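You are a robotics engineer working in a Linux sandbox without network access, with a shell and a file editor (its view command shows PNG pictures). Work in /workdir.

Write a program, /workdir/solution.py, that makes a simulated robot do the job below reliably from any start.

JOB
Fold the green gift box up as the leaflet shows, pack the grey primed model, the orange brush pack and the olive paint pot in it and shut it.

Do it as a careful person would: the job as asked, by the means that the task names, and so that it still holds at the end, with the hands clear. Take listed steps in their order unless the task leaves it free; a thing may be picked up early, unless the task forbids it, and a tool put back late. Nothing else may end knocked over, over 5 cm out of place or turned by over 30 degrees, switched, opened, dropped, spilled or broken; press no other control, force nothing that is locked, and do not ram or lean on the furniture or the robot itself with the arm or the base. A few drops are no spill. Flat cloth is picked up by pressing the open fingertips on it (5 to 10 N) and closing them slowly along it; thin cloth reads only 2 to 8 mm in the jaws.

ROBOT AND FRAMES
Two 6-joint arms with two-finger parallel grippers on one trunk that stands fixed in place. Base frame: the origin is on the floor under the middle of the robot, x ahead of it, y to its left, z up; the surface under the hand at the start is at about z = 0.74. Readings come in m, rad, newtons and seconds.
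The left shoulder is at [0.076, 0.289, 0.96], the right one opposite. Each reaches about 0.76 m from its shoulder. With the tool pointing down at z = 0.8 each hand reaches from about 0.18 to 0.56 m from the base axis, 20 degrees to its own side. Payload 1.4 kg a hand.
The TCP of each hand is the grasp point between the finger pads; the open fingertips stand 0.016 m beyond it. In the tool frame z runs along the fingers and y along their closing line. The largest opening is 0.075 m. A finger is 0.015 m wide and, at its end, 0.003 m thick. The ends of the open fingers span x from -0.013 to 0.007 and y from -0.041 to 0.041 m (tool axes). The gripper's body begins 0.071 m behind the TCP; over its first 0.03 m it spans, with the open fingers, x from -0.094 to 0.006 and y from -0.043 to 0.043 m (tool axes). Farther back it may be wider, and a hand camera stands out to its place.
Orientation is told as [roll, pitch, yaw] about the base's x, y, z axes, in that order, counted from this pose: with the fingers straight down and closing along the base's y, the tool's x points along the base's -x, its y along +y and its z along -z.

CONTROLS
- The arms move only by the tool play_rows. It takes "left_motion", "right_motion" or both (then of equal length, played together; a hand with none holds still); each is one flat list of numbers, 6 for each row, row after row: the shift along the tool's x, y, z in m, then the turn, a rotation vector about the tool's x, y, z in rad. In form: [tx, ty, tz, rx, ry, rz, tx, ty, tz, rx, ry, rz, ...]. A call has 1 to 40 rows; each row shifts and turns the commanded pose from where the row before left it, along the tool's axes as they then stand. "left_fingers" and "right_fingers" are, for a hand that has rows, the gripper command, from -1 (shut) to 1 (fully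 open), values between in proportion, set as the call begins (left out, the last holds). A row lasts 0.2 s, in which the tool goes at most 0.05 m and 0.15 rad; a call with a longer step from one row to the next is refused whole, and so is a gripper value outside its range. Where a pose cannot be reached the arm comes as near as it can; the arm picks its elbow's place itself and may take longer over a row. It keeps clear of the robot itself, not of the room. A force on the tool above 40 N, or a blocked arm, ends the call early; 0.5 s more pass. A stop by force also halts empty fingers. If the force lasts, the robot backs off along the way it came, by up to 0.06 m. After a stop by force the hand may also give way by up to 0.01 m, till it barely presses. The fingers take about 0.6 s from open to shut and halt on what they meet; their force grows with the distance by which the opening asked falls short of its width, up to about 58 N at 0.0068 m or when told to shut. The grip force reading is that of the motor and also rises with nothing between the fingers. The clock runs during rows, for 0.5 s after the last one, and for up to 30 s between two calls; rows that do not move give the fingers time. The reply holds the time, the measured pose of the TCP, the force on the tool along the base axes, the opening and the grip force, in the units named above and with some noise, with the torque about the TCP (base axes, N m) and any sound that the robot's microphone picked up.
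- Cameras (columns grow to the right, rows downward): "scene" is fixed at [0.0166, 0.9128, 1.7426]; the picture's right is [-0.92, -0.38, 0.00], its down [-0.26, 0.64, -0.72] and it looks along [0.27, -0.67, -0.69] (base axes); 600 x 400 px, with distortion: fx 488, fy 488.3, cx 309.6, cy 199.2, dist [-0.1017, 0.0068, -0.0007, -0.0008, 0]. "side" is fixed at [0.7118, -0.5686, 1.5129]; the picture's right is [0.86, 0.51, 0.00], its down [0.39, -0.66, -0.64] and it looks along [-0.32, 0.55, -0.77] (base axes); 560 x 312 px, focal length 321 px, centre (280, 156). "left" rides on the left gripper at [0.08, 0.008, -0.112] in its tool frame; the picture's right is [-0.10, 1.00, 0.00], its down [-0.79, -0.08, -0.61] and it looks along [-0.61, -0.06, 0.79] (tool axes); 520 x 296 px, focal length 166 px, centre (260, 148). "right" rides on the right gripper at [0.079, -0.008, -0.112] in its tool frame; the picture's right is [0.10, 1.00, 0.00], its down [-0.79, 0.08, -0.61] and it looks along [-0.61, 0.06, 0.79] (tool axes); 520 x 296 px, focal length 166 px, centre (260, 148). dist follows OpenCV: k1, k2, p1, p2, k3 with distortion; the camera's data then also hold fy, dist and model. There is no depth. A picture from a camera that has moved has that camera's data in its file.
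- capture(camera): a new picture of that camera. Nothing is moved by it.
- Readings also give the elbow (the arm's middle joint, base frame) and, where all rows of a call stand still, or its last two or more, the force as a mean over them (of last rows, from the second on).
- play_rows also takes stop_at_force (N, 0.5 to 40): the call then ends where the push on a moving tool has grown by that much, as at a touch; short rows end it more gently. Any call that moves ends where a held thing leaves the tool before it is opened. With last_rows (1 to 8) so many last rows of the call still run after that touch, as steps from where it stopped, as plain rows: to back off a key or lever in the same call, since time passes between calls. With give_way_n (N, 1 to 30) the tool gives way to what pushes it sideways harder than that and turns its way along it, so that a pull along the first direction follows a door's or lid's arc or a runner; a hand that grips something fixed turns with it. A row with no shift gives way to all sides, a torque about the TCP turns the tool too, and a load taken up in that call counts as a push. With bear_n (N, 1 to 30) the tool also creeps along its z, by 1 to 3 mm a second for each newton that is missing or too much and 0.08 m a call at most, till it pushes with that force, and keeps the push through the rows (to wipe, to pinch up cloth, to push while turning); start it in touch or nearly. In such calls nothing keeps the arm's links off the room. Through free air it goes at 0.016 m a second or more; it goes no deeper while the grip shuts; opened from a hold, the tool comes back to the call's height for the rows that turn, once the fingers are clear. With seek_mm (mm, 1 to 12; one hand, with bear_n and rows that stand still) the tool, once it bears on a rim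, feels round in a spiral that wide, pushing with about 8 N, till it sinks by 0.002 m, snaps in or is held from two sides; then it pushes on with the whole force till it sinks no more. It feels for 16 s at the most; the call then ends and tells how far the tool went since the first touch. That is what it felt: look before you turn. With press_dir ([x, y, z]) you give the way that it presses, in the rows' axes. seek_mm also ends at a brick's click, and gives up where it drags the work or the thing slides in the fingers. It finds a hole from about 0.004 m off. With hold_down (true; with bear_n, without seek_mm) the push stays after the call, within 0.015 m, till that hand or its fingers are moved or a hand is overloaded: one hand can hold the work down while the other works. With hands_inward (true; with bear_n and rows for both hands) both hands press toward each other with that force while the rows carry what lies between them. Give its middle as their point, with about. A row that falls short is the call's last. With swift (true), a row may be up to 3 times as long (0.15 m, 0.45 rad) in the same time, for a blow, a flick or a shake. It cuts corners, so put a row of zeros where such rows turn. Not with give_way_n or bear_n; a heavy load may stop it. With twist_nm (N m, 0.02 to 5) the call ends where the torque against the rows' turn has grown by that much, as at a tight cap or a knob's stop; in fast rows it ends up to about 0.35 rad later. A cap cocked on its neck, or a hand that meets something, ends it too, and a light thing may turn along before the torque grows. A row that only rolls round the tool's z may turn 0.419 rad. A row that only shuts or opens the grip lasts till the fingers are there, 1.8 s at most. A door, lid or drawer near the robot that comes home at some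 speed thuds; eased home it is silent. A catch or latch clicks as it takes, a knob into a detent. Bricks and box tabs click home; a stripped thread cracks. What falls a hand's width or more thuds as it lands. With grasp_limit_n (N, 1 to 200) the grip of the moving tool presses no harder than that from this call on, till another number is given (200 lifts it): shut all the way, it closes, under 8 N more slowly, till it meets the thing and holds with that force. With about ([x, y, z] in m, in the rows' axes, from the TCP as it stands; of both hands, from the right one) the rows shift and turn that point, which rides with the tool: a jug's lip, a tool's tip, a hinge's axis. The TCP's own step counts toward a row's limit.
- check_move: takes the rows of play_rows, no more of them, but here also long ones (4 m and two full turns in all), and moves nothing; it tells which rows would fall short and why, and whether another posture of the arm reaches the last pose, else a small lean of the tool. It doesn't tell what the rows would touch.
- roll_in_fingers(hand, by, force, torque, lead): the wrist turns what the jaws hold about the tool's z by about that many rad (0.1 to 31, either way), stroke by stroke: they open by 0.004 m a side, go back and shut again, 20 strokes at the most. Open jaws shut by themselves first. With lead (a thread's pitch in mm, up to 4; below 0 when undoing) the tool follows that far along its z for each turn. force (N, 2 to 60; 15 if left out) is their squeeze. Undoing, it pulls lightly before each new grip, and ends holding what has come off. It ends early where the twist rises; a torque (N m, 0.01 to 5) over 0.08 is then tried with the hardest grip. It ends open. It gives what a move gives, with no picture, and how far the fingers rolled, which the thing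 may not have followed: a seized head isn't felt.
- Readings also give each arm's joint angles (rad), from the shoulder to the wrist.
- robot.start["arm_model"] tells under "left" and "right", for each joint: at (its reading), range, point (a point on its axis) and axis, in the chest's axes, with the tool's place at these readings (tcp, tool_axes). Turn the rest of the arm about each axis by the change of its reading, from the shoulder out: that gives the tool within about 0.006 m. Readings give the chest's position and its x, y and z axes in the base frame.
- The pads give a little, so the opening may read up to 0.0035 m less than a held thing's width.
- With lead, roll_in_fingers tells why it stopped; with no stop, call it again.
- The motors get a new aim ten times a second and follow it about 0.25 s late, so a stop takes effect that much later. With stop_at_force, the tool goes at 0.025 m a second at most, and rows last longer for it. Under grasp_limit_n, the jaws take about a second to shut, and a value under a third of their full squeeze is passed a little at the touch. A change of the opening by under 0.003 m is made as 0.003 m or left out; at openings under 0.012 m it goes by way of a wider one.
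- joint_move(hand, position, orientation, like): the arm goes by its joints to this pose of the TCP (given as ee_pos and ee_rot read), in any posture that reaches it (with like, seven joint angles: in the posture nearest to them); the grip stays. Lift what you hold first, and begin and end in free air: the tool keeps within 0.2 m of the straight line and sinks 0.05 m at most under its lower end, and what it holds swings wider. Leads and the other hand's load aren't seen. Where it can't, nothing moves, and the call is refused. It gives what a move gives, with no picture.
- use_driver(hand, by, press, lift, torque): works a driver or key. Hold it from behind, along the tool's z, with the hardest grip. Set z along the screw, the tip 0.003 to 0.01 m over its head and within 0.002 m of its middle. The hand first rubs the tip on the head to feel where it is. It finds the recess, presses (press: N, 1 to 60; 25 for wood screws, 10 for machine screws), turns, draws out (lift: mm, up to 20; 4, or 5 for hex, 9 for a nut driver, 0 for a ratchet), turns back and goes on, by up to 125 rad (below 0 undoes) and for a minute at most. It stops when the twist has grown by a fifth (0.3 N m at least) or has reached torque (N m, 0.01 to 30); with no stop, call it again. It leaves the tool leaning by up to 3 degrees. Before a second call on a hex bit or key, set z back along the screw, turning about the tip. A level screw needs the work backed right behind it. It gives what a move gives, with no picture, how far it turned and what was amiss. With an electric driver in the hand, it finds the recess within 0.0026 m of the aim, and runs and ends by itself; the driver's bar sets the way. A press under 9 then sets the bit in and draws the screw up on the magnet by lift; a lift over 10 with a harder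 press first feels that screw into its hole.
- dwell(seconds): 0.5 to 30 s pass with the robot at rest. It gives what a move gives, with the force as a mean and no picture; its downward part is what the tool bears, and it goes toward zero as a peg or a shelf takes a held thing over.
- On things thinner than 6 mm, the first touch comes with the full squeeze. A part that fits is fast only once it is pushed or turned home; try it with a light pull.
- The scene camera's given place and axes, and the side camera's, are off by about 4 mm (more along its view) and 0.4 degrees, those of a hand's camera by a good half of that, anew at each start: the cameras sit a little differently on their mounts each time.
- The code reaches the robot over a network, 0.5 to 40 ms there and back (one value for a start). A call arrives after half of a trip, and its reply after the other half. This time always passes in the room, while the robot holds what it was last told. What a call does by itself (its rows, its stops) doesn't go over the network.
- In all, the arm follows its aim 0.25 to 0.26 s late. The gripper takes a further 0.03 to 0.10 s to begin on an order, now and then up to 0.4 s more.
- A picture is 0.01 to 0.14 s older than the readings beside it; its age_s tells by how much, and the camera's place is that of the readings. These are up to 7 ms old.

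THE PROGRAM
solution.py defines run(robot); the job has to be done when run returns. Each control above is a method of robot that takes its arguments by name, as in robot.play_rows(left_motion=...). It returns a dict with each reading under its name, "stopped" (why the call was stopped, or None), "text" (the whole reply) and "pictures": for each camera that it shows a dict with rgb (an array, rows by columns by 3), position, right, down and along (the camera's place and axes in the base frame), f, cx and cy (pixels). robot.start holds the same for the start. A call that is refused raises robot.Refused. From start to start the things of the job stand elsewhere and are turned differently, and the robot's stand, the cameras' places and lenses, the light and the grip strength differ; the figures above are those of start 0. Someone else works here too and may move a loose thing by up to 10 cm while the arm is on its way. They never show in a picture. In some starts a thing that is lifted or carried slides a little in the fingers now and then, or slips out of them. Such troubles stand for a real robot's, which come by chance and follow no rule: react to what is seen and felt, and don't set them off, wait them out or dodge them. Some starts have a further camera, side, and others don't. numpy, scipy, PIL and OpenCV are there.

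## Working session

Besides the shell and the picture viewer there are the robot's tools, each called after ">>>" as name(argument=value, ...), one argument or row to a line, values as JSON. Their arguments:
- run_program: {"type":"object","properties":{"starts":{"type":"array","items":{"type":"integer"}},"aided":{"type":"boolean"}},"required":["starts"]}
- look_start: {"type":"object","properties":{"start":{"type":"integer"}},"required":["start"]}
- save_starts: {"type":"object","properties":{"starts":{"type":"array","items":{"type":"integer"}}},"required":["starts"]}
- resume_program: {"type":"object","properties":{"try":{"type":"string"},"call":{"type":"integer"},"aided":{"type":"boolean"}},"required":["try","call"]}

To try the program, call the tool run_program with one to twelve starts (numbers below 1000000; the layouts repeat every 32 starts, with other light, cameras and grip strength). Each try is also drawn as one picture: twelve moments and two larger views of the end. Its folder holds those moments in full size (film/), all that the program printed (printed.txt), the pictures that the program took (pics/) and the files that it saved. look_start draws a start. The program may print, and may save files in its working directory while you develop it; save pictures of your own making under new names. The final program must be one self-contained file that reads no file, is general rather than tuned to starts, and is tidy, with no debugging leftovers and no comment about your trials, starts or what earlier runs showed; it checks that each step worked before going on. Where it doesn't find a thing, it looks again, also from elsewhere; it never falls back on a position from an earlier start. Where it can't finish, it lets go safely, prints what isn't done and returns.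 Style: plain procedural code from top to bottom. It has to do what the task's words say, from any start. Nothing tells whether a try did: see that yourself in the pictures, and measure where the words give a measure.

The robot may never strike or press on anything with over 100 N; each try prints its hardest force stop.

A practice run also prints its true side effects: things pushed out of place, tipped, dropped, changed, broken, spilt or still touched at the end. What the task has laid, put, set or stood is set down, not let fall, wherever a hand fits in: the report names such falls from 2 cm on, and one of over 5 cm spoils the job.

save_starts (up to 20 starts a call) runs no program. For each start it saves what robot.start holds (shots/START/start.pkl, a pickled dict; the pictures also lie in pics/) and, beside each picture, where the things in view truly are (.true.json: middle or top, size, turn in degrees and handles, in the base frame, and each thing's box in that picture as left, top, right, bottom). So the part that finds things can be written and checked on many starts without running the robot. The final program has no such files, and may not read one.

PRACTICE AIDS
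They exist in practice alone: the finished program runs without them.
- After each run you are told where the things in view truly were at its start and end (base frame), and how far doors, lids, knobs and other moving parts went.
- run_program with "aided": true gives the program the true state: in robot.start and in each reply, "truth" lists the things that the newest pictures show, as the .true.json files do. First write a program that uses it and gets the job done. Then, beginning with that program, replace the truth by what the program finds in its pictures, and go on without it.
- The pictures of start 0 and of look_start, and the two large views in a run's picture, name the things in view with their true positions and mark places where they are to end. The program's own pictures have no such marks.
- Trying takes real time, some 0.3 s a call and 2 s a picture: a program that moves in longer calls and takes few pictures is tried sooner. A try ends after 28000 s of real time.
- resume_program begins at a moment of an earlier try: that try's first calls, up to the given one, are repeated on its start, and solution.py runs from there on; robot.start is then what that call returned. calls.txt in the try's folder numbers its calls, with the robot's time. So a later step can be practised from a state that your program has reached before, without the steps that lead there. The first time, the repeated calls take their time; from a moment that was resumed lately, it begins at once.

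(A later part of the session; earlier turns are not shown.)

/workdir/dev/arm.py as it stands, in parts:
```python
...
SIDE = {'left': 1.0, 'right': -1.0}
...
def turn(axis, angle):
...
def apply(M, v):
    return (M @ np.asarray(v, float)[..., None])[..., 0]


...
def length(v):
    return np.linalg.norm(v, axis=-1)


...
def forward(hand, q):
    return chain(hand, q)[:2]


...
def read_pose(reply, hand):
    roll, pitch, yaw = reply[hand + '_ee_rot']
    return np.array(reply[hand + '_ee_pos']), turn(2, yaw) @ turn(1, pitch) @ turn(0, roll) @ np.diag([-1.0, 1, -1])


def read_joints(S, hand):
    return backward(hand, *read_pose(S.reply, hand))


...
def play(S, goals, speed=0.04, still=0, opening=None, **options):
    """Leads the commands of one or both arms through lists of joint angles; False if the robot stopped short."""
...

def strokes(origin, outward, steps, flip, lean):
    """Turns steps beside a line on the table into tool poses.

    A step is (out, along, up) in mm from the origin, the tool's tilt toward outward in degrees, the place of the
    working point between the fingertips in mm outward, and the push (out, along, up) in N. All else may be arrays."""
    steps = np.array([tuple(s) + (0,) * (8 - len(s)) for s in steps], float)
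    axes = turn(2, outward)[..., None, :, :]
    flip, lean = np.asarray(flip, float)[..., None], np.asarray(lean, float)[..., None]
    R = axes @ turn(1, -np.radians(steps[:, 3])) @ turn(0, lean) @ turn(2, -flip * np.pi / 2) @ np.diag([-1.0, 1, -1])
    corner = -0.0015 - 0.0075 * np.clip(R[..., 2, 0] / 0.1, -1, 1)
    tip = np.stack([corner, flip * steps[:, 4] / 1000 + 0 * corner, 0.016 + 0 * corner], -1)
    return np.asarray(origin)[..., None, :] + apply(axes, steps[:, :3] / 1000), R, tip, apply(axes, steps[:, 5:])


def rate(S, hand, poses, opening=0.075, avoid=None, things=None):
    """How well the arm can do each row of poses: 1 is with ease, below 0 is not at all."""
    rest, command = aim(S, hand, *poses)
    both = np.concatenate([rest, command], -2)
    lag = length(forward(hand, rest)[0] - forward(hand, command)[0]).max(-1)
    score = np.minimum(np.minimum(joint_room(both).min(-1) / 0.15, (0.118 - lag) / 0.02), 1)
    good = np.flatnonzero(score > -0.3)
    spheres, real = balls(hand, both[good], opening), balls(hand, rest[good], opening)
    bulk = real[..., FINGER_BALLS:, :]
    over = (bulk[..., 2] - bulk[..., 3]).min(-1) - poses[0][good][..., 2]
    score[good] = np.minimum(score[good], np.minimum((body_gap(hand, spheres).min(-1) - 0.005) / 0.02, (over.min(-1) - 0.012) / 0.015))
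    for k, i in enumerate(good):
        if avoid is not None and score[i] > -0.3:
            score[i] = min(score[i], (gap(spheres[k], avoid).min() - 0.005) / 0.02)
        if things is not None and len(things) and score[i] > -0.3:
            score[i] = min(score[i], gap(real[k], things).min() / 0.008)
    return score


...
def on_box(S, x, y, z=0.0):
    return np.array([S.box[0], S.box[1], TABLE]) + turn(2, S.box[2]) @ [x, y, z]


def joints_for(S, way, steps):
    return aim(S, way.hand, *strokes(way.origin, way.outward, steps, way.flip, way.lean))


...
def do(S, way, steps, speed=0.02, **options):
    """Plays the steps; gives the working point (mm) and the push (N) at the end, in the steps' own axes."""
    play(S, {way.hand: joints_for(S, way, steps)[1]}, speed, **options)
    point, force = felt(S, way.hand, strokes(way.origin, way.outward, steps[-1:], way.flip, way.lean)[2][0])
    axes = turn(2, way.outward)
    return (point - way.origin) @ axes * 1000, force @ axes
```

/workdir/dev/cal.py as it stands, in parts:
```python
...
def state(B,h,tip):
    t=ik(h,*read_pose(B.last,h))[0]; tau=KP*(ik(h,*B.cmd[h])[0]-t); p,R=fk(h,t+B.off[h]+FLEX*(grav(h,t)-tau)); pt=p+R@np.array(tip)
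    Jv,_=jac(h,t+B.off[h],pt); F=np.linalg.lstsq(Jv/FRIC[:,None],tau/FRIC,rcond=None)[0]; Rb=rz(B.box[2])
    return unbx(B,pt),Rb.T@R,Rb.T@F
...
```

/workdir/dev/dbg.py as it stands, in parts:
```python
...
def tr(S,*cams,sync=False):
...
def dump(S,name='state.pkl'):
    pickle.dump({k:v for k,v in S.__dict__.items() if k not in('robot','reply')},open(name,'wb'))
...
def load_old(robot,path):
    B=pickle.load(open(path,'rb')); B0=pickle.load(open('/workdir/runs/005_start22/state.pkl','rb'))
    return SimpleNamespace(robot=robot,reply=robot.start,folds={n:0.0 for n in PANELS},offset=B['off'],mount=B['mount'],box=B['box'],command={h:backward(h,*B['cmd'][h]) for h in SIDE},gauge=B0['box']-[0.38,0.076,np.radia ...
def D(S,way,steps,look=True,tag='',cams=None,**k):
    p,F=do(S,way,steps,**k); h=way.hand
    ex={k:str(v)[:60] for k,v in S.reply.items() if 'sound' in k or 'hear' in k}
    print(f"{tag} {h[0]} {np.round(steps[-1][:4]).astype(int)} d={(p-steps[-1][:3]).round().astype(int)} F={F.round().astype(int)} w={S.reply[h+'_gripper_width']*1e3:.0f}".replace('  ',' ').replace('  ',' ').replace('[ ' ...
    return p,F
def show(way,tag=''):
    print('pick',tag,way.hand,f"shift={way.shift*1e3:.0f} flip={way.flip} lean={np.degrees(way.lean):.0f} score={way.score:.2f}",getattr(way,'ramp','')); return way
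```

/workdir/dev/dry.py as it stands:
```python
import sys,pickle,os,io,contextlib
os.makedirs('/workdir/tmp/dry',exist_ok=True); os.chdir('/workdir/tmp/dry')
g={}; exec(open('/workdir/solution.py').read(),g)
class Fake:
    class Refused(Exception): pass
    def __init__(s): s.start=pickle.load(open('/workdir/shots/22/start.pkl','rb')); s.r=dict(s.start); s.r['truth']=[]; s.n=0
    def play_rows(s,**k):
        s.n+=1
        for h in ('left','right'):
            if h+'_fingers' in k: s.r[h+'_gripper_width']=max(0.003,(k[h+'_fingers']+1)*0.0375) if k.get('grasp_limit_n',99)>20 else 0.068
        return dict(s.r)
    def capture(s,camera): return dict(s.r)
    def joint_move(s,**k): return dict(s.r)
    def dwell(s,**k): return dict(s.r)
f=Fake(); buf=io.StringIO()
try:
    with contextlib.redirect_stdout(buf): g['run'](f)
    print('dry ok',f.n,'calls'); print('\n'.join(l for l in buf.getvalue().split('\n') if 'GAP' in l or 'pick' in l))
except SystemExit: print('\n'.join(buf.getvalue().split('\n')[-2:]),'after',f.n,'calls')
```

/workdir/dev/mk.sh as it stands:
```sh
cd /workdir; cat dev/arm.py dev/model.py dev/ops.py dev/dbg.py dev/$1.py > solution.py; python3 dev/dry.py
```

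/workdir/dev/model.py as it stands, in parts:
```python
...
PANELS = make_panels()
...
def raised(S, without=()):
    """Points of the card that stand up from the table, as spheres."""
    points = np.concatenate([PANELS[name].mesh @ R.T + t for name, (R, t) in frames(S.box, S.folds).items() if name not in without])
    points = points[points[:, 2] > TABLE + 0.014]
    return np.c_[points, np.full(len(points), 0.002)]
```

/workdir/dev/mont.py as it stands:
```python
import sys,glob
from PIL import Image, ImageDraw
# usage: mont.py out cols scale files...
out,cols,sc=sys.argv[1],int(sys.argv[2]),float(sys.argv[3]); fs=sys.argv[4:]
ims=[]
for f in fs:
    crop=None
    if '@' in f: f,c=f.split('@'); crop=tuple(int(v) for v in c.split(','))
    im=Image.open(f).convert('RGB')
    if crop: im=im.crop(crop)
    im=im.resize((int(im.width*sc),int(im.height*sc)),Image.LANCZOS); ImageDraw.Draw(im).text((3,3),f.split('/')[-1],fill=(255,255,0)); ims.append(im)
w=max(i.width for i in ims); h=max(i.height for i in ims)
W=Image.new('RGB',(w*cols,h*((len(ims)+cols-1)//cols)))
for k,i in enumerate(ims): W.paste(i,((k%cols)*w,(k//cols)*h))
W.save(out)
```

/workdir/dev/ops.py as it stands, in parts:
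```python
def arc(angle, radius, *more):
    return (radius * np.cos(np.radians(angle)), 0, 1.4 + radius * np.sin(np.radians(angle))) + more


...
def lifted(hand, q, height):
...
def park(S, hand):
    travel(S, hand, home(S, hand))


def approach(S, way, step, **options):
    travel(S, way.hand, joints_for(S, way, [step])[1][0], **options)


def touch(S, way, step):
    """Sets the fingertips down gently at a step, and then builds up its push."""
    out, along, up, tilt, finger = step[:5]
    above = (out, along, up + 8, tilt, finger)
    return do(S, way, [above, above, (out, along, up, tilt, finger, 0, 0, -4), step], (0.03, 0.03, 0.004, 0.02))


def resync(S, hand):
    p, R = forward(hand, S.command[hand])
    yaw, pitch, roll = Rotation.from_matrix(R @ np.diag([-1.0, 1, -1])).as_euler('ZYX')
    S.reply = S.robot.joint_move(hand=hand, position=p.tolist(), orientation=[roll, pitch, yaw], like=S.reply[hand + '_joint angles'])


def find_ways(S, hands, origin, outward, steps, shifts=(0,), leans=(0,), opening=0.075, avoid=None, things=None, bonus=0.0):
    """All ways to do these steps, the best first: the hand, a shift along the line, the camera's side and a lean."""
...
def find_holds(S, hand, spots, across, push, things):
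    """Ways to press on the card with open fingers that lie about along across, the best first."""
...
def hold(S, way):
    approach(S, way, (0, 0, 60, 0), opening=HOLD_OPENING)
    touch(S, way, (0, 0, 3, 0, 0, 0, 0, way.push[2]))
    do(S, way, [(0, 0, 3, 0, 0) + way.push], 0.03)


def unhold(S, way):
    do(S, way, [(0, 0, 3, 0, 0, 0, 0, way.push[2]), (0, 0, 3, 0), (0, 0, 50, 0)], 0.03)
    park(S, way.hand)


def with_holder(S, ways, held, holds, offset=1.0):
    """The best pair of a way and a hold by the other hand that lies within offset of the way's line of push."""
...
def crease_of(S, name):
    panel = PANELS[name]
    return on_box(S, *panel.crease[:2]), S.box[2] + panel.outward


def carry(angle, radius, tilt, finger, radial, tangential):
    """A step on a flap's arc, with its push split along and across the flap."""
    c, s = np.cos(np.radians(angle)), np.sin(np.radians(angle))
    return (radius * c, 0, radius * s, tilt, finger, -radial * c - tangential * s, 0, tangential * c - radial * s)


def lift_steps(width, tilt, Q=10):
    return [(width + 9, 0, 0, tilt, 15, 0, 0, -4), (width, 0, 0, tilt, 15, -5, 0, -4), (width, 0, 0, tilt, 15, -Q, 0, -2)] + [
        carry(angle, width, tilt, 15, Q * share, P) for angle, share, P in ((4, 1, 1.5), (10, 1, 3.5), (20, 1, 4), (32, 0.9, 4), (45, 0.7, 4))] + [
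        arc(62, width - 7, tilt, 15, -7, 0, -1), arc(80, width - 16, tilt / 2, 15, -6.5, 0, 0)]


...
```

```bash
cd /workdir; python3 - <<'EOF'
s=open('dev/arm.py').read()
a=s.index("def strokes("); b=s.index("def rate(")
s=s[:a]+'''def strokes(origin, outward, steps, flip, lean):
    """Turns steps beside a line on the table into tool poses.

    A step is (out, along, up) in mm from the origin, the tool's tilt toward outward in degrees, the place of the
    working point between the fingertips in mm outward, the push (out, along, up) in N, the share of the lean that
    is left out, and the degrees by which the fingertip's raised corner is turned inward. All else may be arrays."""
    steps = np.array([tuple(s) + (0,) * (10 - len(s)) for s in steps], float)
    axes = turn(2, outward)[..., None, :, :]
    flip, lean = np.asarray(flip, float)[..., None], np.asarray(lean, float)[..., None]
    R = (axes @ turn(2, np.sign(lean) * np.radians(steps[:, 9])) @ turn(1, -np.radians(steps[:, 3])) @ turn(0, lean * (1 - steps[:, 8]))
         @ turn(2, -flip * np.pi / 2) @ np.diag([-1.0, 1, -1]))
    corner = -0.0015 - 0.0075 * np.clip(flip * lean / 0.1, -1, 1) + 0 * steps[:, 4]
    tip = np.stack([corner, flip * steps[:, 4] / 1000 + 0 * corner, 0.016 + 0 * corner], -1)
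    return np.asarray(origin)[..., None, :] + apply(axes, steps[:, :3] / 1000), R, tip, apply(axes, steps[:, 5:8])


'''+s[b:]
open('dev/arm.py','w').write(s)
s=open('dev/ops.py').read()
s=s.replace('''    out, along, up, tilt, finger = step[:5]
    above = (out, along, up + 8, tilt, finger)
    return do(S, way, [above, above, (out, along, up, tilt, finger, 0, 0, -4), step], (0.03, 0.03, 0.004, 0.02))''','''    above = step[:2] + (step[2] + 8,) + step[3:5] + (0, 0, 0) + step[8:]
    return do(S, way, [above, above, step[:5] + (0, 0, -4) + step[8:], step], (0.03, 0.03, 0.004, 0.02))''')
a=s.index("def carry(")
s=s[:a]+'''def lift_steps(width, tilt, Q=9):
    """The outer fingertip meets the edge with one corner, rocks on the table so as to lift it, and sweeps it up."""
    steps = [(width + 10, 0, 0, tilt, 15, 0, 0, -4, 1, 7), (width + 2, 0, 0, tilt, 15, -5, 0, -4, 1, 7), (width + 2, 0, 0, tilt, 15, -Q - 1, 0, -3, 1, 7),
             (width + 2, 0, 0, tilt, 15, -Q - 1, 0, 0, 0, 7), (width - 1, 0, 0, tilt, 15, -Q - 1, 0, 0, 0, -3)]
    for angle, push, lift in ((15, Q + 1, 2), (25, Q + 1, 1.5), (35, Q, 0.5), (48, Q - 1, 0)):
        steps.append((width * np.cos(np.radians(angle)) - 1, 0, width * np.sin(np.radians(angle)) - 4 - angle / 8, tilt, 15, -push, 0, lift, 0, -2))
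    return steps + [arc(62, width - 12, tilt, 15, -7, 0, -1), arc(80, width - 17, tilt / 2, 15, -6.5, 0, 0)]


def plan_raise(S, name, width, shifts, depths, push=19):
    origin, outward = crease_of(S, name)
    axes, things = turn(2, outward), raised(S, [name] + [n for n, p in PANELS.items() if p.parent == name])
    ways = []
    for ramp in (-18, -10, -3, 4):
        lift = lift_steps(width, ramp)
        steps = [(width + 10, 0, 50, ramp, 15, 0, 0, 0, 1, 7)] + [lift[i] for i in (0, 2, 4, 6, 8, 10)] + [arc(85, 30, -5)]
        for way in find_ways(S, SIDE, origin, outward, steps, shifts, (-32, -24, 24, 32), 0.03, None, things, -0.015 * ramp):
            way.ramp = ramp
            ways.append(way)
    ways.sort(key=lambda way: -way.merit)
    spots = np.array([origin + axes @ [-depth, along, 0] for depth in depths for along in (-0.035, 0, 0.035)])
    holds = {hand: find_holds(S, hand, spots, outward + np.pi / 2, axes @ [5, 0, -push], things) for hand in SIDE}
    return with_holder(S, ways, lambda way: [way.steps[i] for i in (2, 3, 4, 6, 7)], holds, 0.026)
'''
open('dev/ops.py','w').write(s)
EOF
cat > tmp/t.py <<'EOF'
for f in ('arm','model','ops'): exec(open(f'dev/{f}.py').read())
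for flip in (1,-1):
  for lean in (0.4,-0.4):
    p,R,tip,F=strokes(np.zeros(3),0.0,[(0,0,0,0,15,0,0,0,0,7)],flip,lean)
    other=tip[0].copy(); other[0]=-0.003-other[0]
    print(flip,lean,(R[0]@(other-tip[0])*1e3).round(1))
EOF
python3 tmp/t.py
cat > dev/e18.py <<'EOF'
def run(robot):
    S=load_old(robot,'/workdir/runs/005_start22/state.pkl'); print(tr(S,'side',sync=True))
    for h in SIDE: park(S,h)
    for name in ('right side',):
        w,H,sc=plan_raise(S,name,48,(-55,-25,0,25,55),(0.07,0.1,0.13)); show(w); show(H); print('pick t',sc,(H.origin-on_box(S,0,0)).round(3))
        hold(S,H); approach(S,w,w.steps[0],opening=0.03); L=lift_steps(48,w.ramp)
        touch(S,w,L[0]); D(S,w,L[1:3],speed=0.015)
        for q in L[3:]: p,F=D(S,w,[q],speed=0.012)
        D(S,w,[arc(85,30,-5)],opening=0,grasp_limit_n=200,still=2)
        unhold(S,H)
        D(S,w,[arc(a,30,a-90,0,0,0,-6) for a in (95,108,120,130)],still=10)
        do(S,w,[arc(a,30,a-90,0,0,0,-2) for a in (120,108,95,82)])
        do(S,w,[arc(82,30,-8)],opening=0.04,still=2); D(S,w,[(5,0,80,-5)])
        park(S,w.hand); print(tr(S,'side',sync=True)); dump(S,name[0]+'.pkl')
EOF
sh dev/mk.sh e18
```

```text
1 0.4 [-1.7 13.7  5.8]
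1 -0.4 [ -1.7 -13.7   5.8]
-1 0.4 [-1.7 13.7  5.8]
-1 -0.4 [ -1.7 -13.7   5.8]
dry ok 24 calls
pick  left shift=25 flip=-1 lean=-24 score=0.64 -3
pick  right shift=0 flip=1 lean=-36 score=0.88 
pick t 0.6447795650929536 [-0.039  0.001  0.   ]
```

>>> resume_program(
  try="005_start22",
  call=24,
  aided=true,
)

```text
start 22: the program crashed; ended at 55 s after 9 calls; force stops 0; side effects: gift right side is still touched; picture: runs/043_start22/film.png
truly, at the start (base frame, m): green gift box middle [0.38, 0.076, 0.741], turned 2.0 degrees; grey primed model middle [0.477, -0.145, 0.757], turned -62.0 degrees; green gift box inside top [0.38, 0.078, 0.743], turned 2.0 degrees; orange brush pack middle [0.321, -0.212, 0.75], turned 0.0 degrees; olive paint pot middle [0.309, -0.15, 0.756], turned -64.0 degrees; green gift box left side middle [0.264, 0.073, 0.741], turned to 0.0 degrees (shut 90.0, open 0.0); green gift box left back ear middle [0.261, 0.173, 0.741], turned to 0.0 degrees (shut 90.0, open 0.0); green gift box back wall middle [0.377, 0.177, 0.741], turned to -0.0 degrees (shut 90.0, open 0.0); green gift box inner wall middle [0.384, -0.081, 0.741], turned to -0.0 degrees (shut 90.0, open 0.0); green gift box wall top middle [0.383, -0.053, 0.741], turned to -0.0 degrees (shut 90.0, open 0.0); green gift box left front ear middle [0.267, -0.03, 0.741], turned to -0.0 degrees (shut 90.0, open 0.0); green gift box front wall middle [0.383, -0.025, 0.741], turned to -0.0 degrees (shut 90.0, open 0.0); green gift box left lid wing middle [0.268, 0.273, 0.741], turned to 0.0 degrees (shut 90.0, open 0.0); green gift box lid middle [0.374, 0.273, 0.741], turned to 0.0 degrees (shut 90.0, open 0.0); green gift box right side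 middle [0.496, 0.079, 0.741], turned to 0.0 degrees (shut 90.0, open 0.0); green gift box right back ear middle [0.493, 0.18, 0.741], turned to 0.0 degrees (shut 90.0, open 0.0)
truly, at the end (base frame, m): green gift box middle [0.383, 0.076, 0.741], turned 1.0 degrees; grey primed model middle [0.477, -0.145, 0.757], turned -62.0 degrees; green gift box inside top [0.383, 0.078, 0.743], turned 1.0 degrees; orange brush pack middle [0.321, -0.212, 0.75], turned 0.0 degrees; olive paint pot middle [0.309, -0.15, 0.756], turned -64.0 degrees; green gift box right side middle [0.499, 0.079, 0.741], turned to -0.0 degrees (shut 90.0, open 0.0); green gift box left side middle [0.267, 0.073, 0.742], turned to 0.0 degrees (shut 90.0, open 0.0); green gift box right back ear middle [0.496, 0.179, 0.742], turned to 0.0 degrees (shut 90.0, open 0.0); green gift box front wall middle [0.385, -0.025, 0.742], turned to 0.0 degrees (shut 90.0, open 0.0); green gift box back wall middle [0.38, 0.177, 0.741], turned to 0.0 degrees (shut 90.0, open 0.0); green gift box right front ear middle [0.501, -0.024, 0.742], turned to 0.0 degrees (shut 90.0, open 0.0); green gift box left back ear middle [0.265, 0.174, 0.742], turned to 0.0 degrees (shut 90.0, open 0.0); green gift box left front ear middle [0.269, -0.029, 0.742], turned to 0.0 degrees (shut 90.0, open 0.0); green gift box wall top middle [0.386, -0.053, 0.742], turned to -0.0 degrees (shut 90.0, open 0.0); green gift box inner wall middle [0.387, -0.081, 0.742], turned to -0.0 degrees (shut 90.0, open 0.0); green gift box right lid wing middle [0.484, 0.279, 0.742], turned to 0.0 degrees (shut 90.0, open 0.0)
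truly, parts that move: green gift box left side turns from 90 (shut) to 0 (open) degrees: 0 at the start, 0 to 0 on the way, 0 at the end; green gift box left back ear turns from 90 (shut) to 0 (open) degrees: 0 at the start, 0 to 0 on the way, 0 at the end; green gift box back wall turns from 90 (shut) to 0 (open) degrees: -0 at the start, -0 to -0 on the way, 0 at the end; green gift box inner wall turns from 90 (shut) to 0 (open) degrees: -0 at the start, -0 to -0 on the way, -0 at the end; green gift box wall top turns from 90 (shut) to 0 (open) degrees: -0 at the start, -0 to -0 on the way, -0 at the end; green gift box left front ear turns from 90 (shut) to 0 (open) degrees: -0 at the start, -0 to -0 on the way, 0 at the end; green gift box front wall turns from 90 (shut) to 0 (open) degrees: -0 at the start, -0 to -0 on the way, 0 at the end; green gift box left lid wing turns from 90 (shut) to 0 (open) degrees: 0 at the start, 0 to 0 on the way, 0 at the end

pick  left shift=25 flip=-1 lean=-24 score=0.64 -3
pick  right shift=0 flip=1 lean=-36 score=0.88 
pick t 0.6447795650929536 [-0.039  0.001  0.   ]
STOP stopped in row 7 (left hand): the arm was blocked (hand on something outside); the commanded pose is now the measured one {}
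Traceback (most recent call last):
  File "solution.py", line 472, in run
    touch(S,w,L[0]); D(S,w,L[1:3],speed=0.015)
                     ~^^^^^^^^^^^^^^^^^^^^^^^^
  File "solution.py", line 460, in D
    p,F=do(S,way,steps,**k); h=way.hand
        ~~^^^^^^^^^^^^^^^^^
  File "solution.py", line 253, in do
    play(S, {way.hand: joints_for(S, way, steps)[1]}, speed, **options)
    ~~~~^^^^^^^^^^^^^^^^^^^^^^^^^^^^^^^^^^^^^^^^^^^^^^^^^^^^^^^^^^^^^^^
  File "solution.py", line 196, in play
    raise GiveUp('the arm stopped short')
<run_path>.GiveUp: the arm stopped short
```

```bash
cd /workdir; grep -h "STOP" runs/*/printed.txt | cut -c1-150 | sort | uniq -c; cat runs/043_start22/calls.txt | tail -12; cat > tmp/t.py <<'EOF'
for f in ('arm','model','ops','dbg'): exec(open(f'dev/{f}.py').read())
class R: start={}
S=load_old(R,'/workdir/runs/005_start22/state.pkl')
w,H,sc=plan_raise(S,'right side',48,(-55,-25,0,25,55),(0.07,0.1,0.13))
def rep(w,L):
  rest,cmd=joints_for(S,w,L)
  for a,b in zip(rest,cmd):
    pa,Ra=forward('left',a); pb,Rb=forward('left',b)
    print(b,(b-a).round(2),round(length(pa-pb),3),round(Rotation.from_matrix(Ra.T@Rb).magnitude(),2))
rep(w,lift_steps(48,-3)[:5])
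print(); w.lean=np.radians(-10); rep(w,[(57,0,0,-4,20,0,0,-4),(48,0,0,-4,20,-5,0,-4),(48,0,0,-4,20,-11,0,-2),(45,0,16,-4,20,-12,0,0)])
EOF
python3 tmp/t.py
```

```text
      1 STOP None {'left hand out of reach, approached as far as the arm can': "row 9 (row 9: the arm would meet the robot's body; short by 0.018 m and 0.07 r
      1 STOP None {'left hand out of reach, approached as far as the arm can': 'row 2 (row 2: the arm would meet the other arm; short by 0.006 m and 0.0 rad)'
      1 STOP None {'right hand out of reach, approached as far as the arm can': 'row 22 (row 22: the arm would meet the other arm; short by 0.005 m and 0.0 ra
      1 STOP None {'right hand out of reach, approached as far as the arm can': 'row 23 (row 23: the arm would meet the other arm; short by 0.014 m and 0.105 
      1 STOP None {'right hand out of reach, approached as far as the arm can': 'row 3 (row 3: the arm would meet the other arm; short by 0.014 m and 0.035 ra
      1 STOP None {'right hand out of reach, approached as far as the arm can': 'row 9 (row 9: the arm would meet the other arm; short by 0.018 m and 0.0 rad)
      1 STOP stopped in row 3 (left hand): the force on the tool passed its limit at 40 N (the readings are from after the stop); the commanded pose is now th
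      2 STOP stopped in row 7 (left hand): the arm was blocked (hand on something outside); the commanded pose is now the measured one {}
      1 STOP stopped in row 7 (left hand): the force on the tool passed its limit at 40 N (the readings are from after the stop); the commanded pose is now th
22 31.8 s play_rows
23 31.8 s capture
24 33.8 s play_rows
25 33.8 s capture
26 35.1 s play_rows
27 36.8 s play_rows
28 41.3 s play_rows
29 45.4 s play_rows
30 46.3 s play_rows
31 49.8 s play_rows
32 52.5 s play_rows
33 55.2 s play_rows
[-0.32   1.208 -0.676  1.193 -0.016 -1.792] [ 0.    0.02  0.01  0.    0.01 -0.  ] 0.018 0.04
[-0.339  1.178 -0.57   1.283 -0.05  -1.779] [-0.01  0.04  0.03  0.12 -0.02  0.02] 0.052 0.2
[-0.352  1.186 -0.552  1.415 -0.086 -1.761] [-0.03  0.04  0.05  0.24 -0.05  0.04] 0.085 0.34
[-0.209  1.149 -0.394  1.206 -0.475 -1.626] [-0.03  0.03  0.04  0.22 -0.03  0.04] 0.068 0.28
[-0.22   1.044 -0.175  1.01  -0.481 -1.831] [-0.03  0.03  0.04  0.22 -0.04  0.03] 0.072 0.28

[-0.266  1.12  -0.465  1.042 -0.18  -1.867] [ 0.    0.02  0.01  0.01  0.02 -0.  ] 0.02 0.05
[-0.285  1.095 -0.365  1.133 -0.207 -1.855] [-0.01  0.04  0.03  0.13 -0.    0.01] 0.054 0.2
[-0.3    1.099 -0.344  1.284 -0.253 -1.833] [-0.03  0.04  0.05  0.27 -0.04  0.04] 0.09 0.36
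[-0.305  1.044 -0.334  1.332 -0.272 -1.83 ] [-0.03  0.03  0.05  0.28 -0.06  0.04] 0.089 0.36
```

```bash
cd /workdir; grep -l "blocked" runs/*/printed.txt; for f in $(grep -l "blocked" runs/*/printed.txt | head -3); do grep -B4 "blocked" $f | cut -c1-220; echo; done; grep -h " o=" runs/*/printed.txt | sed 's/.* o=\([0-9]*\).*/\1/' | sort -n | tail -12 | tr '\n' ' '
```

```text
runs/016_start22/printed.txt
runs/020_start22/printed.txt
runs/022_start22/printed.txt
runs/043_start22/printed.txt
15 l [72 30 4] d=[-2.6 1.1 -2.8] r=[-0.3 0.9 0.2] F=[-0.  0. -29.2] w=67.5 g=18   RS=14 box=[-2. 12.  1.] yaw=2.0 tilt=0
20 l [72 30 4] d=[-2.2 1.4 -3.7] r=[-0.  0.5 0.1] F=[-0.3 -0. -28.8] w=67.0 g=16   RS=20 box=[-2. 12.  1.] yaw=2.0 tilt=0
25 l [72 30 4] d=[-2.  1.7 -3.4] r=[-0.3 0.4 0.1] F=[-0.5  0. -28.7] w=66.2 g=17   RS=25 box=[-2. 12.  1.] yaw=2.0 tilt=0
30 l [72 30 4] d=[1.5 1.5 -4.2] r=[-0.2 -0.2 0.2] F=[-0.9 -0.2 -27.9] w=60.2 g=10   RS=28 box=[-2. 12.  1.] yaw=2.0 tilt=0
40 l [72 30 4] d=[27.  0.3 4.1] r=[-0.2 -5.9 0.9] F=[-4.2 -1.7 -25.5] w=40.0 g=0 stopped in row 3 (left hand): the arm was blocked (hand on something outside); the commanded pose is now the measured one  RS=12 box=[-2. 1

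stopped in row 8 (left hand): the arm was blocked; the commanded pose is now the measured one

tilt l [71 30 4] d=[4.5 -0.1 0.1] r=[0 0 0] F=[-0.3 -0.3 -22.5] w=58.1 g=6 o=123   RS=47
 l [71 30 4] d=[6.6 -1.4 0.4] r=[-1 -2 0] F=[-1.9 -0.1 -13.5] w=74.2 g=0 o=79   
 l [71 30 4] d=[6.9 0.2 0. ] r=[0 -2 0] F=[-0.5 -0.3 -23.8] w=75.1 g=0 o=78   RS=19
 l [71 30 4] d=[6.2 -0.2 -0. ] r=[0 -2 0] F=[-0.5 -0.1 -23.7] w=59.7 g=17 o=77   
STOP stopped in row 7 (left hand): the arm was blocked (hand on something outside); the commanded pose is now the measured one {}

75 76 76 76 76 77 78 79 92 93 100 123 
```

```bash
cd /workdir; python3 dev/mont.py tmp/a.png 2 1 $(ls runs/043_start22/film/*.png | tail -1) $(ls runs/043_start22/film/*.png | tail -3 | head -1)
```

```text
(no output)
```

View /workdir/runs/043_start22/film.png

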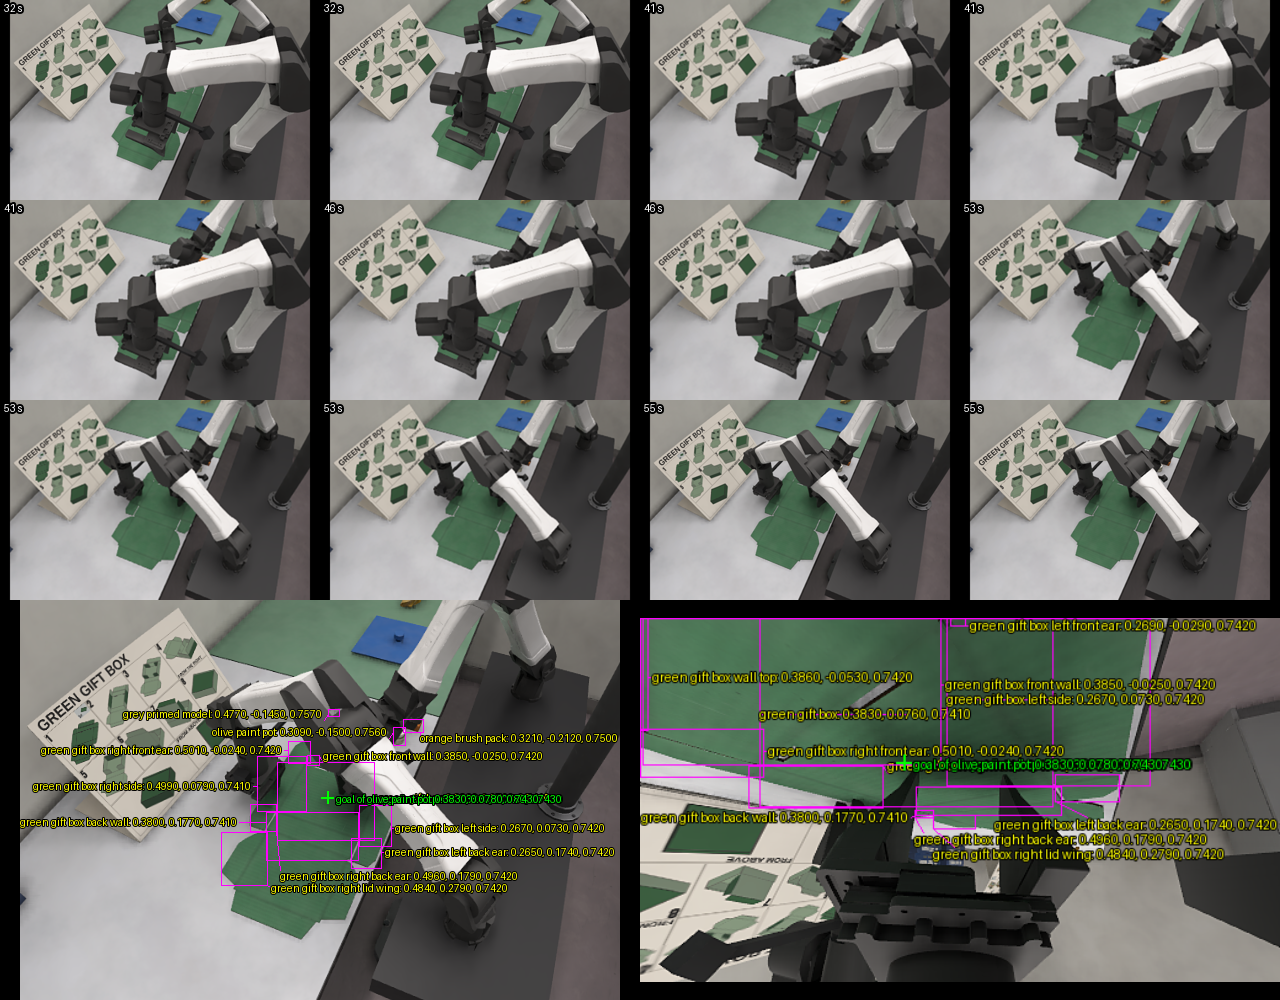

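```bash
cd /workdir; cat > dev/e19.py <<'EOF'
def run(robot):
    S=load_old(robot,'/workdir/runs/005_start22/state.pkl')
    for h in SIDE: park(S,h)
    w=SimpleNamespace(hand='left',origin=on_box(S,0.1,0.0),outward=S.box[2]+np.pi/2,flip=-1,lean=0.0)
    w=find_ways(S,('left',),on_box(S,0.1,0.0),S.box[2]+np.pi/2,[(0,0,3,0)])[0]
    def lag():
        p,R=read_pose(S.reply,'left'); p2,R2=forward('left',S.command['left']); return round(length(p-p2)*1e3),round(Rotation.from_matrix(R.T@R2).magnitude(),2)
    for tag,plan in (('slow 8N',[((0,0,-8),0.002)]),('slow 16N',[((0,0,-16),0.005)]),('steps',[((0,0,-n),0.02) for n in (12,20,24,27,30,33)]),
                     ('lateral',[((0,0,-24),0.03)]+[((0,f,-24),0.02) for f in (3,5,7)]),('fast',[((0,0,-30),0.045)])):
        approach(S,w,(0,0,40,0),opening=0); touch(S,w,(0,0,3,0,0,0,0,-4))
        try:
            for F,v in plan:
                do(S,w,[(0,0,3,0,0)+F],v); print(tag,F,lag(),np.round(S.reply['left_contact_force']))
            do(S,w,[(0,0,3,0,0,0,0,-4),(0,0,40,0)],0.04)
        except GiveUp:
            print(tag,F,'planned',lag(),S.reply['text'][:300].replace('\n',' '))
            S.command['left']=read_joints(S,'left'); play(S,{'left':[lifted('left',S.command['left'],0.08)]}); resync(S,'left')
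EOF
sh dev/mk.sh e19
```

```text
dry ok 30 calls
```

>>> resume_program(
  try="005_start22",
  call=24,
  aided=true,
)

```text
start 22: the program ran to its end; ended at 78 s after 31 calls; force stops 0; side effects: none; picture: runs/044_start22/film.png
truly, at the start (base frame, m): green gift box middle [0.38, 0.076, 0.741], turned 2.0 degrees; grey primed model middle [0.477, -0.145, 0.757], turned -62.0 degrees; green gift box inside top [0.38, 0.078, 0.743], turned 2.0 degrees; orange brush pack middle [0.321, -0.212, 0.75], turned 0.0 degrees; olive paint pot middle [0.309, -0.15, 0.756], turned -64.0 degrees; green gift box left side middle [0.264, 0.073, 0.741], turned to 0.0 degrees (shut 90.0, open 0.0); green gift box left back ear middle [0.261, 0.173, 0.741], turned to 0.0 degrees (shut 90.0, open 0.0); green gift box back wall middle [0.377, 0.177, 0.741], turned to -0.0 degrees (shut 90.0, open 0.0); green gift box inner wall middle [0.384, -0.081, 0.741], turned to -0.0 degrees (shut 90.0, open 0.0); green gift box wall top middle [0.383, -0.053, 0.741], turned to -0.0 degrees (shut 90.0, open 0.0); green gift box left front ear middle [0.267, -0.03, 0.741], turned to -0.0 degrees (shut 90.0, open 0.0); green gift box front wall middle [0.383, -0.025, 0.741], turned to -0.0 degrees (shut 90.0, open 0.0); green gift box left lid wing middle [0.268, 0.273, 0.741], turned to 0.0 degrees (shut 90.0, open 0.0); green gift box lid middle [0.374, 0.273, 0.741], turned to 0.0 degrees (shut 90.0, open 0.0); green gift box right side middle [0.496, 0.079, 0.741], turned to 0.0 degrees (shut 90.0, open 0.0); green gift box right back ear middle [0.493, 0.18, 0.741], turned to 0.0 degrees (shut 90.0, open 0.0)
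truly, at the end (base frame, m): green gift box middle [0.379, 0.076, 0.742], turned 2.0 degrees; grey primed model middle [0.477, -0.145, 0.757], turned -62.0 degrees; green gift box inside top [0.379, 0.078, 0.743], turned 2.0 degrees; orange brush pack middle [0.321, -0.212, 0.75], turned 0.0 degrees; olive paint pot middle [0.309, -0.15, 0.756], turned -64.0 degrees; green gift box right side middle [0.495, 0.079, 0.742], turned to 0.0 degrees (shut 90.0, open 0.0); green gift box right back ear middle [0.492, 0.18, 0.742], turned to 0.0 degrees (shut 90.0, open 0.0); green gift box right front ear middle [0.498, -0.023, 0.742], turned to 0.0 degrees (shut 90.0, open 0.0); green gift box back wall middle [0.376, 0.177, 0.742], turned to 0.0 degrees (shut 90.0, open 0.0); green gift box front wall middle [0.382, -0.025, 0.742], turned to 0.0 degrees (shut 90.0, open 0.0); green gift box wall top middle [0.383, -0.053, 0.742], turned to -0.0 degrees (shut 90.0, open 0.0); green gift box inner wall middle [0.384, -0.081, 0.742], turned to -0.0 degrees (shut 90.0, open 0.0); green gift box right lid wing middle [0.479, 0.279, 0.742], turned to 0.0 degrees (shut 90.0, open 0.0); green gift box left side middle [0.263, 0.073, 0.741], turned to -0.0 degrees (shut 90.0, open 0.0); green gift box lid middle [0.374, 0.273, 0.742], turned to -0.0 degrees (shut 90.0, open 0.0); green gift box left back ear middle [0.261, 0.173, 0.742], turned to 0.0 degrees (shut 90.0, open 0.0)
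truly, parts that move: green gift box left side turns from 90 (shut) to 0 (open) degrees: 0 at the start, 0 to 0 on the way, -0 at the end; green gift box left back ear turns from 90 (shut) to 0 (open) degrees: 0 at the start, 0 to 0 on the way, 0 at the end; green gift box back wall turns from 90 (shut) to 0 (open) degrees: -0 at the start, -0 to -0 on the way, 0 at the end; green gift box inner wall turns from 90 (shut) to 0 (open) degrees: -0 at the start, -0 to -0 on the way, -0 at the end; green gift box wall top turns from 90 (shut) to 0 (open) degrees: -0 at the start, -0 to -0 on the way, -0 at the end; green gift box left front ear turns from 90 (shut) to 0 (open) degrees: -0 at the start, -0 to -0 on the way, -0 at the end; green gift box front wall turns from 90 (shut) to 0 (open) degrees: -0 at the start, -0 to -0 on the way, 0 at the end; green gift box left lid wing turns from 90 (shut) to 0 (open) degrees: 0 at the start, 0 to 0 on the way, 0 at the end
slow 8N (0, 0, -8) (27, 0.03) [-5.  2.  7.]
slow 16N (0, 0, -16) (57, 0.07) [ 2. -1. 16.]
steps (0, 0, -12) (42, 0.05) [ 6. -1. 11.]
steps (0, 0, -20) (71, 0.09) [-2. -0. 19.]
steps (0, 0, -24) (85, 0.11) [-1.  1. 26.]
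steps (0, 0, -27) (95, 0.12) [ 0.  1. 28.]
steps (0, 0, -30) (103, 0.12) [ 1.  1. 31.]
STOP stopped in row 1 (left hand): the arm was blocked (hand on something outside); the commanded pose is now the measured one {}
steps (0, 0, -33) planned (118, 0.12) time: 62.3 left_ee_pos: [0.4641, 0.0888, 0.7609] left_ee_rot: [0.03, 0.117, 0.023] left_contact_force: [3.8, -1.6, 1.6] left_wrist_torque: [-0.02, 0.06, 0.04] left_gripper_width: 0.0 left_grasp_force: 45.0 left_joint angles: [0.431, 1.29, 0.0, 0.674, 1.295, 1.546, 0.45] left_elbow: [0.309, 0.1859, 1
lateral (0, 0, -24) (86, 0.11) [ 0. -1. 26.]
lateral (0, 3, -24) (91, 0.18) [ 4. -0. 25.]
lateral (0, 5, -24) (97, 0.24) [ 8. -0. 24.]
lateral (0, 7, -24) (103, 0.3) [10. -0. 25.]
fast (0, 0, -30) (104, 0.14) [ 0. -0. 31.]
```

```bash
cd /workdir; python3 - <<'EOF'
s=open('dev/dbg.py').read()
s=s.replace("""w={S.reply[h+'_gripper_width']*1e3:.0f}\"""","""w={S.reply[h+'_gripper_width']*1e3:.0f} o={length(read_pose(S.reply,h)[0]-forward(h,S.command[h])[0])*1e3:.0f}\"""")
open('dev/dbg.py','w').write(s)
s=open('dev/e18.py').read()
s=s.replace("touch(S,w,L[0]); D(S,w,L[1:3],speed=0.015)\n        for q in L[3:]:","touch(S,w,L[0]); D(S,w,L[:1],still=1); D(S,w,L[1:2],speed=0.015); D(S,w,[L[2][:5]+(-8,)+L[2][6:]],speed=0.015)\n        for q in L[2:]:")
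open('dev/e18.py','w').write(s)
EOF
sh dev/mk.sh e18
```

```text
dry ok 27 calls
pick  left shift=25 flip=-1 lean=-24 score=0.64 -3
pick  right shift=0 flip=1 lean=-36 score=0.88 
pick t 0.6447795650929536 [-0.039  0.001  0.   ]
```

>>> resume_program(
  try="005_start22",
  call=24,
  aided=true,
)

```text
start 22: the program ran to its end; ended at 84 s after 44 calls; force stops 0; side effects: none; picture: runs/045_start22/film.png
truly, at the start (base frame, m): green gift box middle [0.38, 0.076, 0.741], turned 2.0 degrees; grey primed model middle [0.477, -0.145, 0.757], turned -62.0 degrees; green gift box inside top [0.38, 0.078, 0.743], turned 2.0 degrees; orange brush pack middle [0.321, -0.212, 0.75], turned 0.0 degrees; olive paint pot middle [0.309, -0.15, 0.756], turned -64.0 degrees; green gift box left side middle [0.264, 0.073, 0.741], turned to 0.0 degrees (shut 90.0, open 0.0); green gift box left back ear middle [0.261, 0.173, 0.741], turned to 0.0 degrees (shut 90.0, open 0.0); green gift box back wall middle [0.377, 0.177, 0.741], turned to -0.0 degrees (shut 90.0, open 0.0); green gift box inner wall middle [0.384, -0.081, 0.741], turned to -0.0 degrees (shut 90.0, open 0.0); green gift box wall top middle [0.383, -0.053, 0.741], turned to -0.0 degrees (shut 90.0, open 0.0); green gift box left front ear middle [0.267, -0.03, 0.741], turned to -0.0 degrees (shut 90.0, open 0.0); green gift box front wall middle [0.383, -0.025, 0.741], turned to -0.0 degrees (shut 90.0, open 0.0); green gift box left lid wing middle [0.268, 0.273, 0.741], turned to 0.0 degrees (shut 90.0, open 0.0); green gift box lid middle [0.374, 0.273, 0.741], turned to 0.0 degrees (shut 90.0, open 0.0); green gift box right side middle [0.496, 0.079, 0.741], turned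 to 0.0 degrees (shut 90.0, open 0.0); green gift box right back ear middle [0.493, 0.18, 0.741], turned to 0.0 degrees (shut 90.0, open 0.0)
truly, at the end (base frame, m): green gift box middle [0.376, 0.073, 0.741], turned 1.0 degrees; grey primed model middle [0.477, -0.145, 0.757], turned -62.0 degrees; green gift box inside top [0.376, 0.074, 0.743], turned 1.0 degrees; orange brush pack middle [0.321, -0.212, 0.75], turned 0.0 degrees; olive paint pot middle [0.309, -0.15, 0.756], turned -64.0 degrees; green gift box lid flap middle [0.371, 0.361, 0.741], turned to -0.0 degrees (shut 90.0, open 0.0); green gift box left lid wing middle [0.267, 0.271, 0.742], turned to 0.0 degrees (shut 90.0, open 0.0); green gift box lid middle [0.373, 0.27, 0.741], turned to 0.0 degrees (shut 90.0, open 0.0); blue box lid middle [0.436, -0.545, 0.757], turned -90.0 degrees; green gift box left back ear middle [0.258, 0.171, 0.742], turned to 0.0 degrees (shut 90.0, open 0.0); green gift box right lid wing middle [0.478, 0.275, 0.742], turned to 0.0 degrees (shut 90.0, open 0.0); green gift box back wall middle [0.374, 0.174, 0.741], turned to -0.0 degrees (shut 90.0, open 0.0); green gift box right back ear middle [0.49, 0.175, 0.742], turned to 0.1 degrees (shut 90.0, open 0.0); green gift box left side middle [0.26, 0.071, 0.742], turned to 0.0 degrees (shut 90.0, open 0.0); green gift box inner wall middle [0.379, -0.084, 0.742], turned to -0.0 degrees (shut 90.0, open 0.0); green gift box wall top middle [0.378, -0.057, 0.742], turned to -0.0 degrees (shut 90.0, open 0.0)
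truly, parts that move: green gift box left side turns from 90 (shut) to 0 (open) degrees: 0 at the start, 0 to 0 on the way, 0 at the end; green gift box left back ear turns from 90 (shut) to 0 (open) degrees: 0 at the start, 0 to 0 on the way, 0 at the end; green gift box back wall turns from 90 (shut) to 0 (open) degrees: -0 at the start, -0 to -0 on the way, -0 at the end; green gift box inner wall turns from 90 (shut) to 0 (open) degrees: -0 at the start, -0 to -0 on the way, -0 at the end; green gift box wall top turns from 90 (shut) to 0 (open) degrees: -0 at the start, -0 to -0 on the way, -0 at the end; green gift box left front ear turns from 90 (shut) to 0 (open) degrees: -0 at the start, -0 to -0 on the way, -0 at the end; green gift box front wall turns from 90 (shut) to 0 (open) degrees: -0 at the start, -0 to -0 on the way, 0 at the end; green gift box left lid wing turns from 90 (shut) to 0 (open) degrees: 0 at the start, 0 to 0 on the way, 0 at the end

pick  left shift=25 flip=-1 lean=-24 score=0.64 -3
pick  right shift=0 flip=1 lean=-36 score=0.88 
pick t 0.6447795650929536 [-0.039  0.001  0.   ]
 l [58 0 0 -3] d=[-4 1 -1] F=[0 0 -4] w=30 o=16  
 l [50 0 0 -3] d=[3 0 1] F=[-5 0 -4] w=30 o=54  
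 l [50 0 0 -3] d=[3 -1 1] F=[-8 0 -3] w=31 o=73  
 l [50 0 0 -3] d=[4 -1 2] F=[-10 0 -3] w=31 o=88  
 l [50 0 0 -3] d=[1 0 0] F=[-10 0 0] w=31 o=68  
 l [47 0 0 -3] d=[4 0 0] F=[-10 0 0] w=31 o=75  
 l [45 0 7 -3] d=[4 1 2] F=[-11 0 2] w=31 o=68   RS=10
 l [43 0 13 -3] d=[-70 -3 -11] F=[-2 0 1] w=30 o=6   RS=0
 l [38 0 19 -3] d=[-72 0 -17] F=[0 0 1] w=30 o=3  
 l [31 0 26 -3] d=[-67 0 -17] F=[0 1 1] w=30 o=3  
 l [17 0 33 -3] d=[-60 4 -20] F=[0 0 0] w=30 o=3  
 l [5 0 32 -2] d=[-54 2 -15] F=[0 0 0] w=30 o=2  
 l [3 0 31 -5] d=[-2 -3 1] F=[0 0 0] w=0 o=3  
 l [-19 0 24 40] d=[-13 12 -21] F=[1 -1 -4] w=0 o=25   box=[-5 -1 -1 -1]
 l [5 0 80 -5] d=[-1 -1 -1] F=[0 1 1] w=40 o=2   box=[-4 -3 -1 -1]
```

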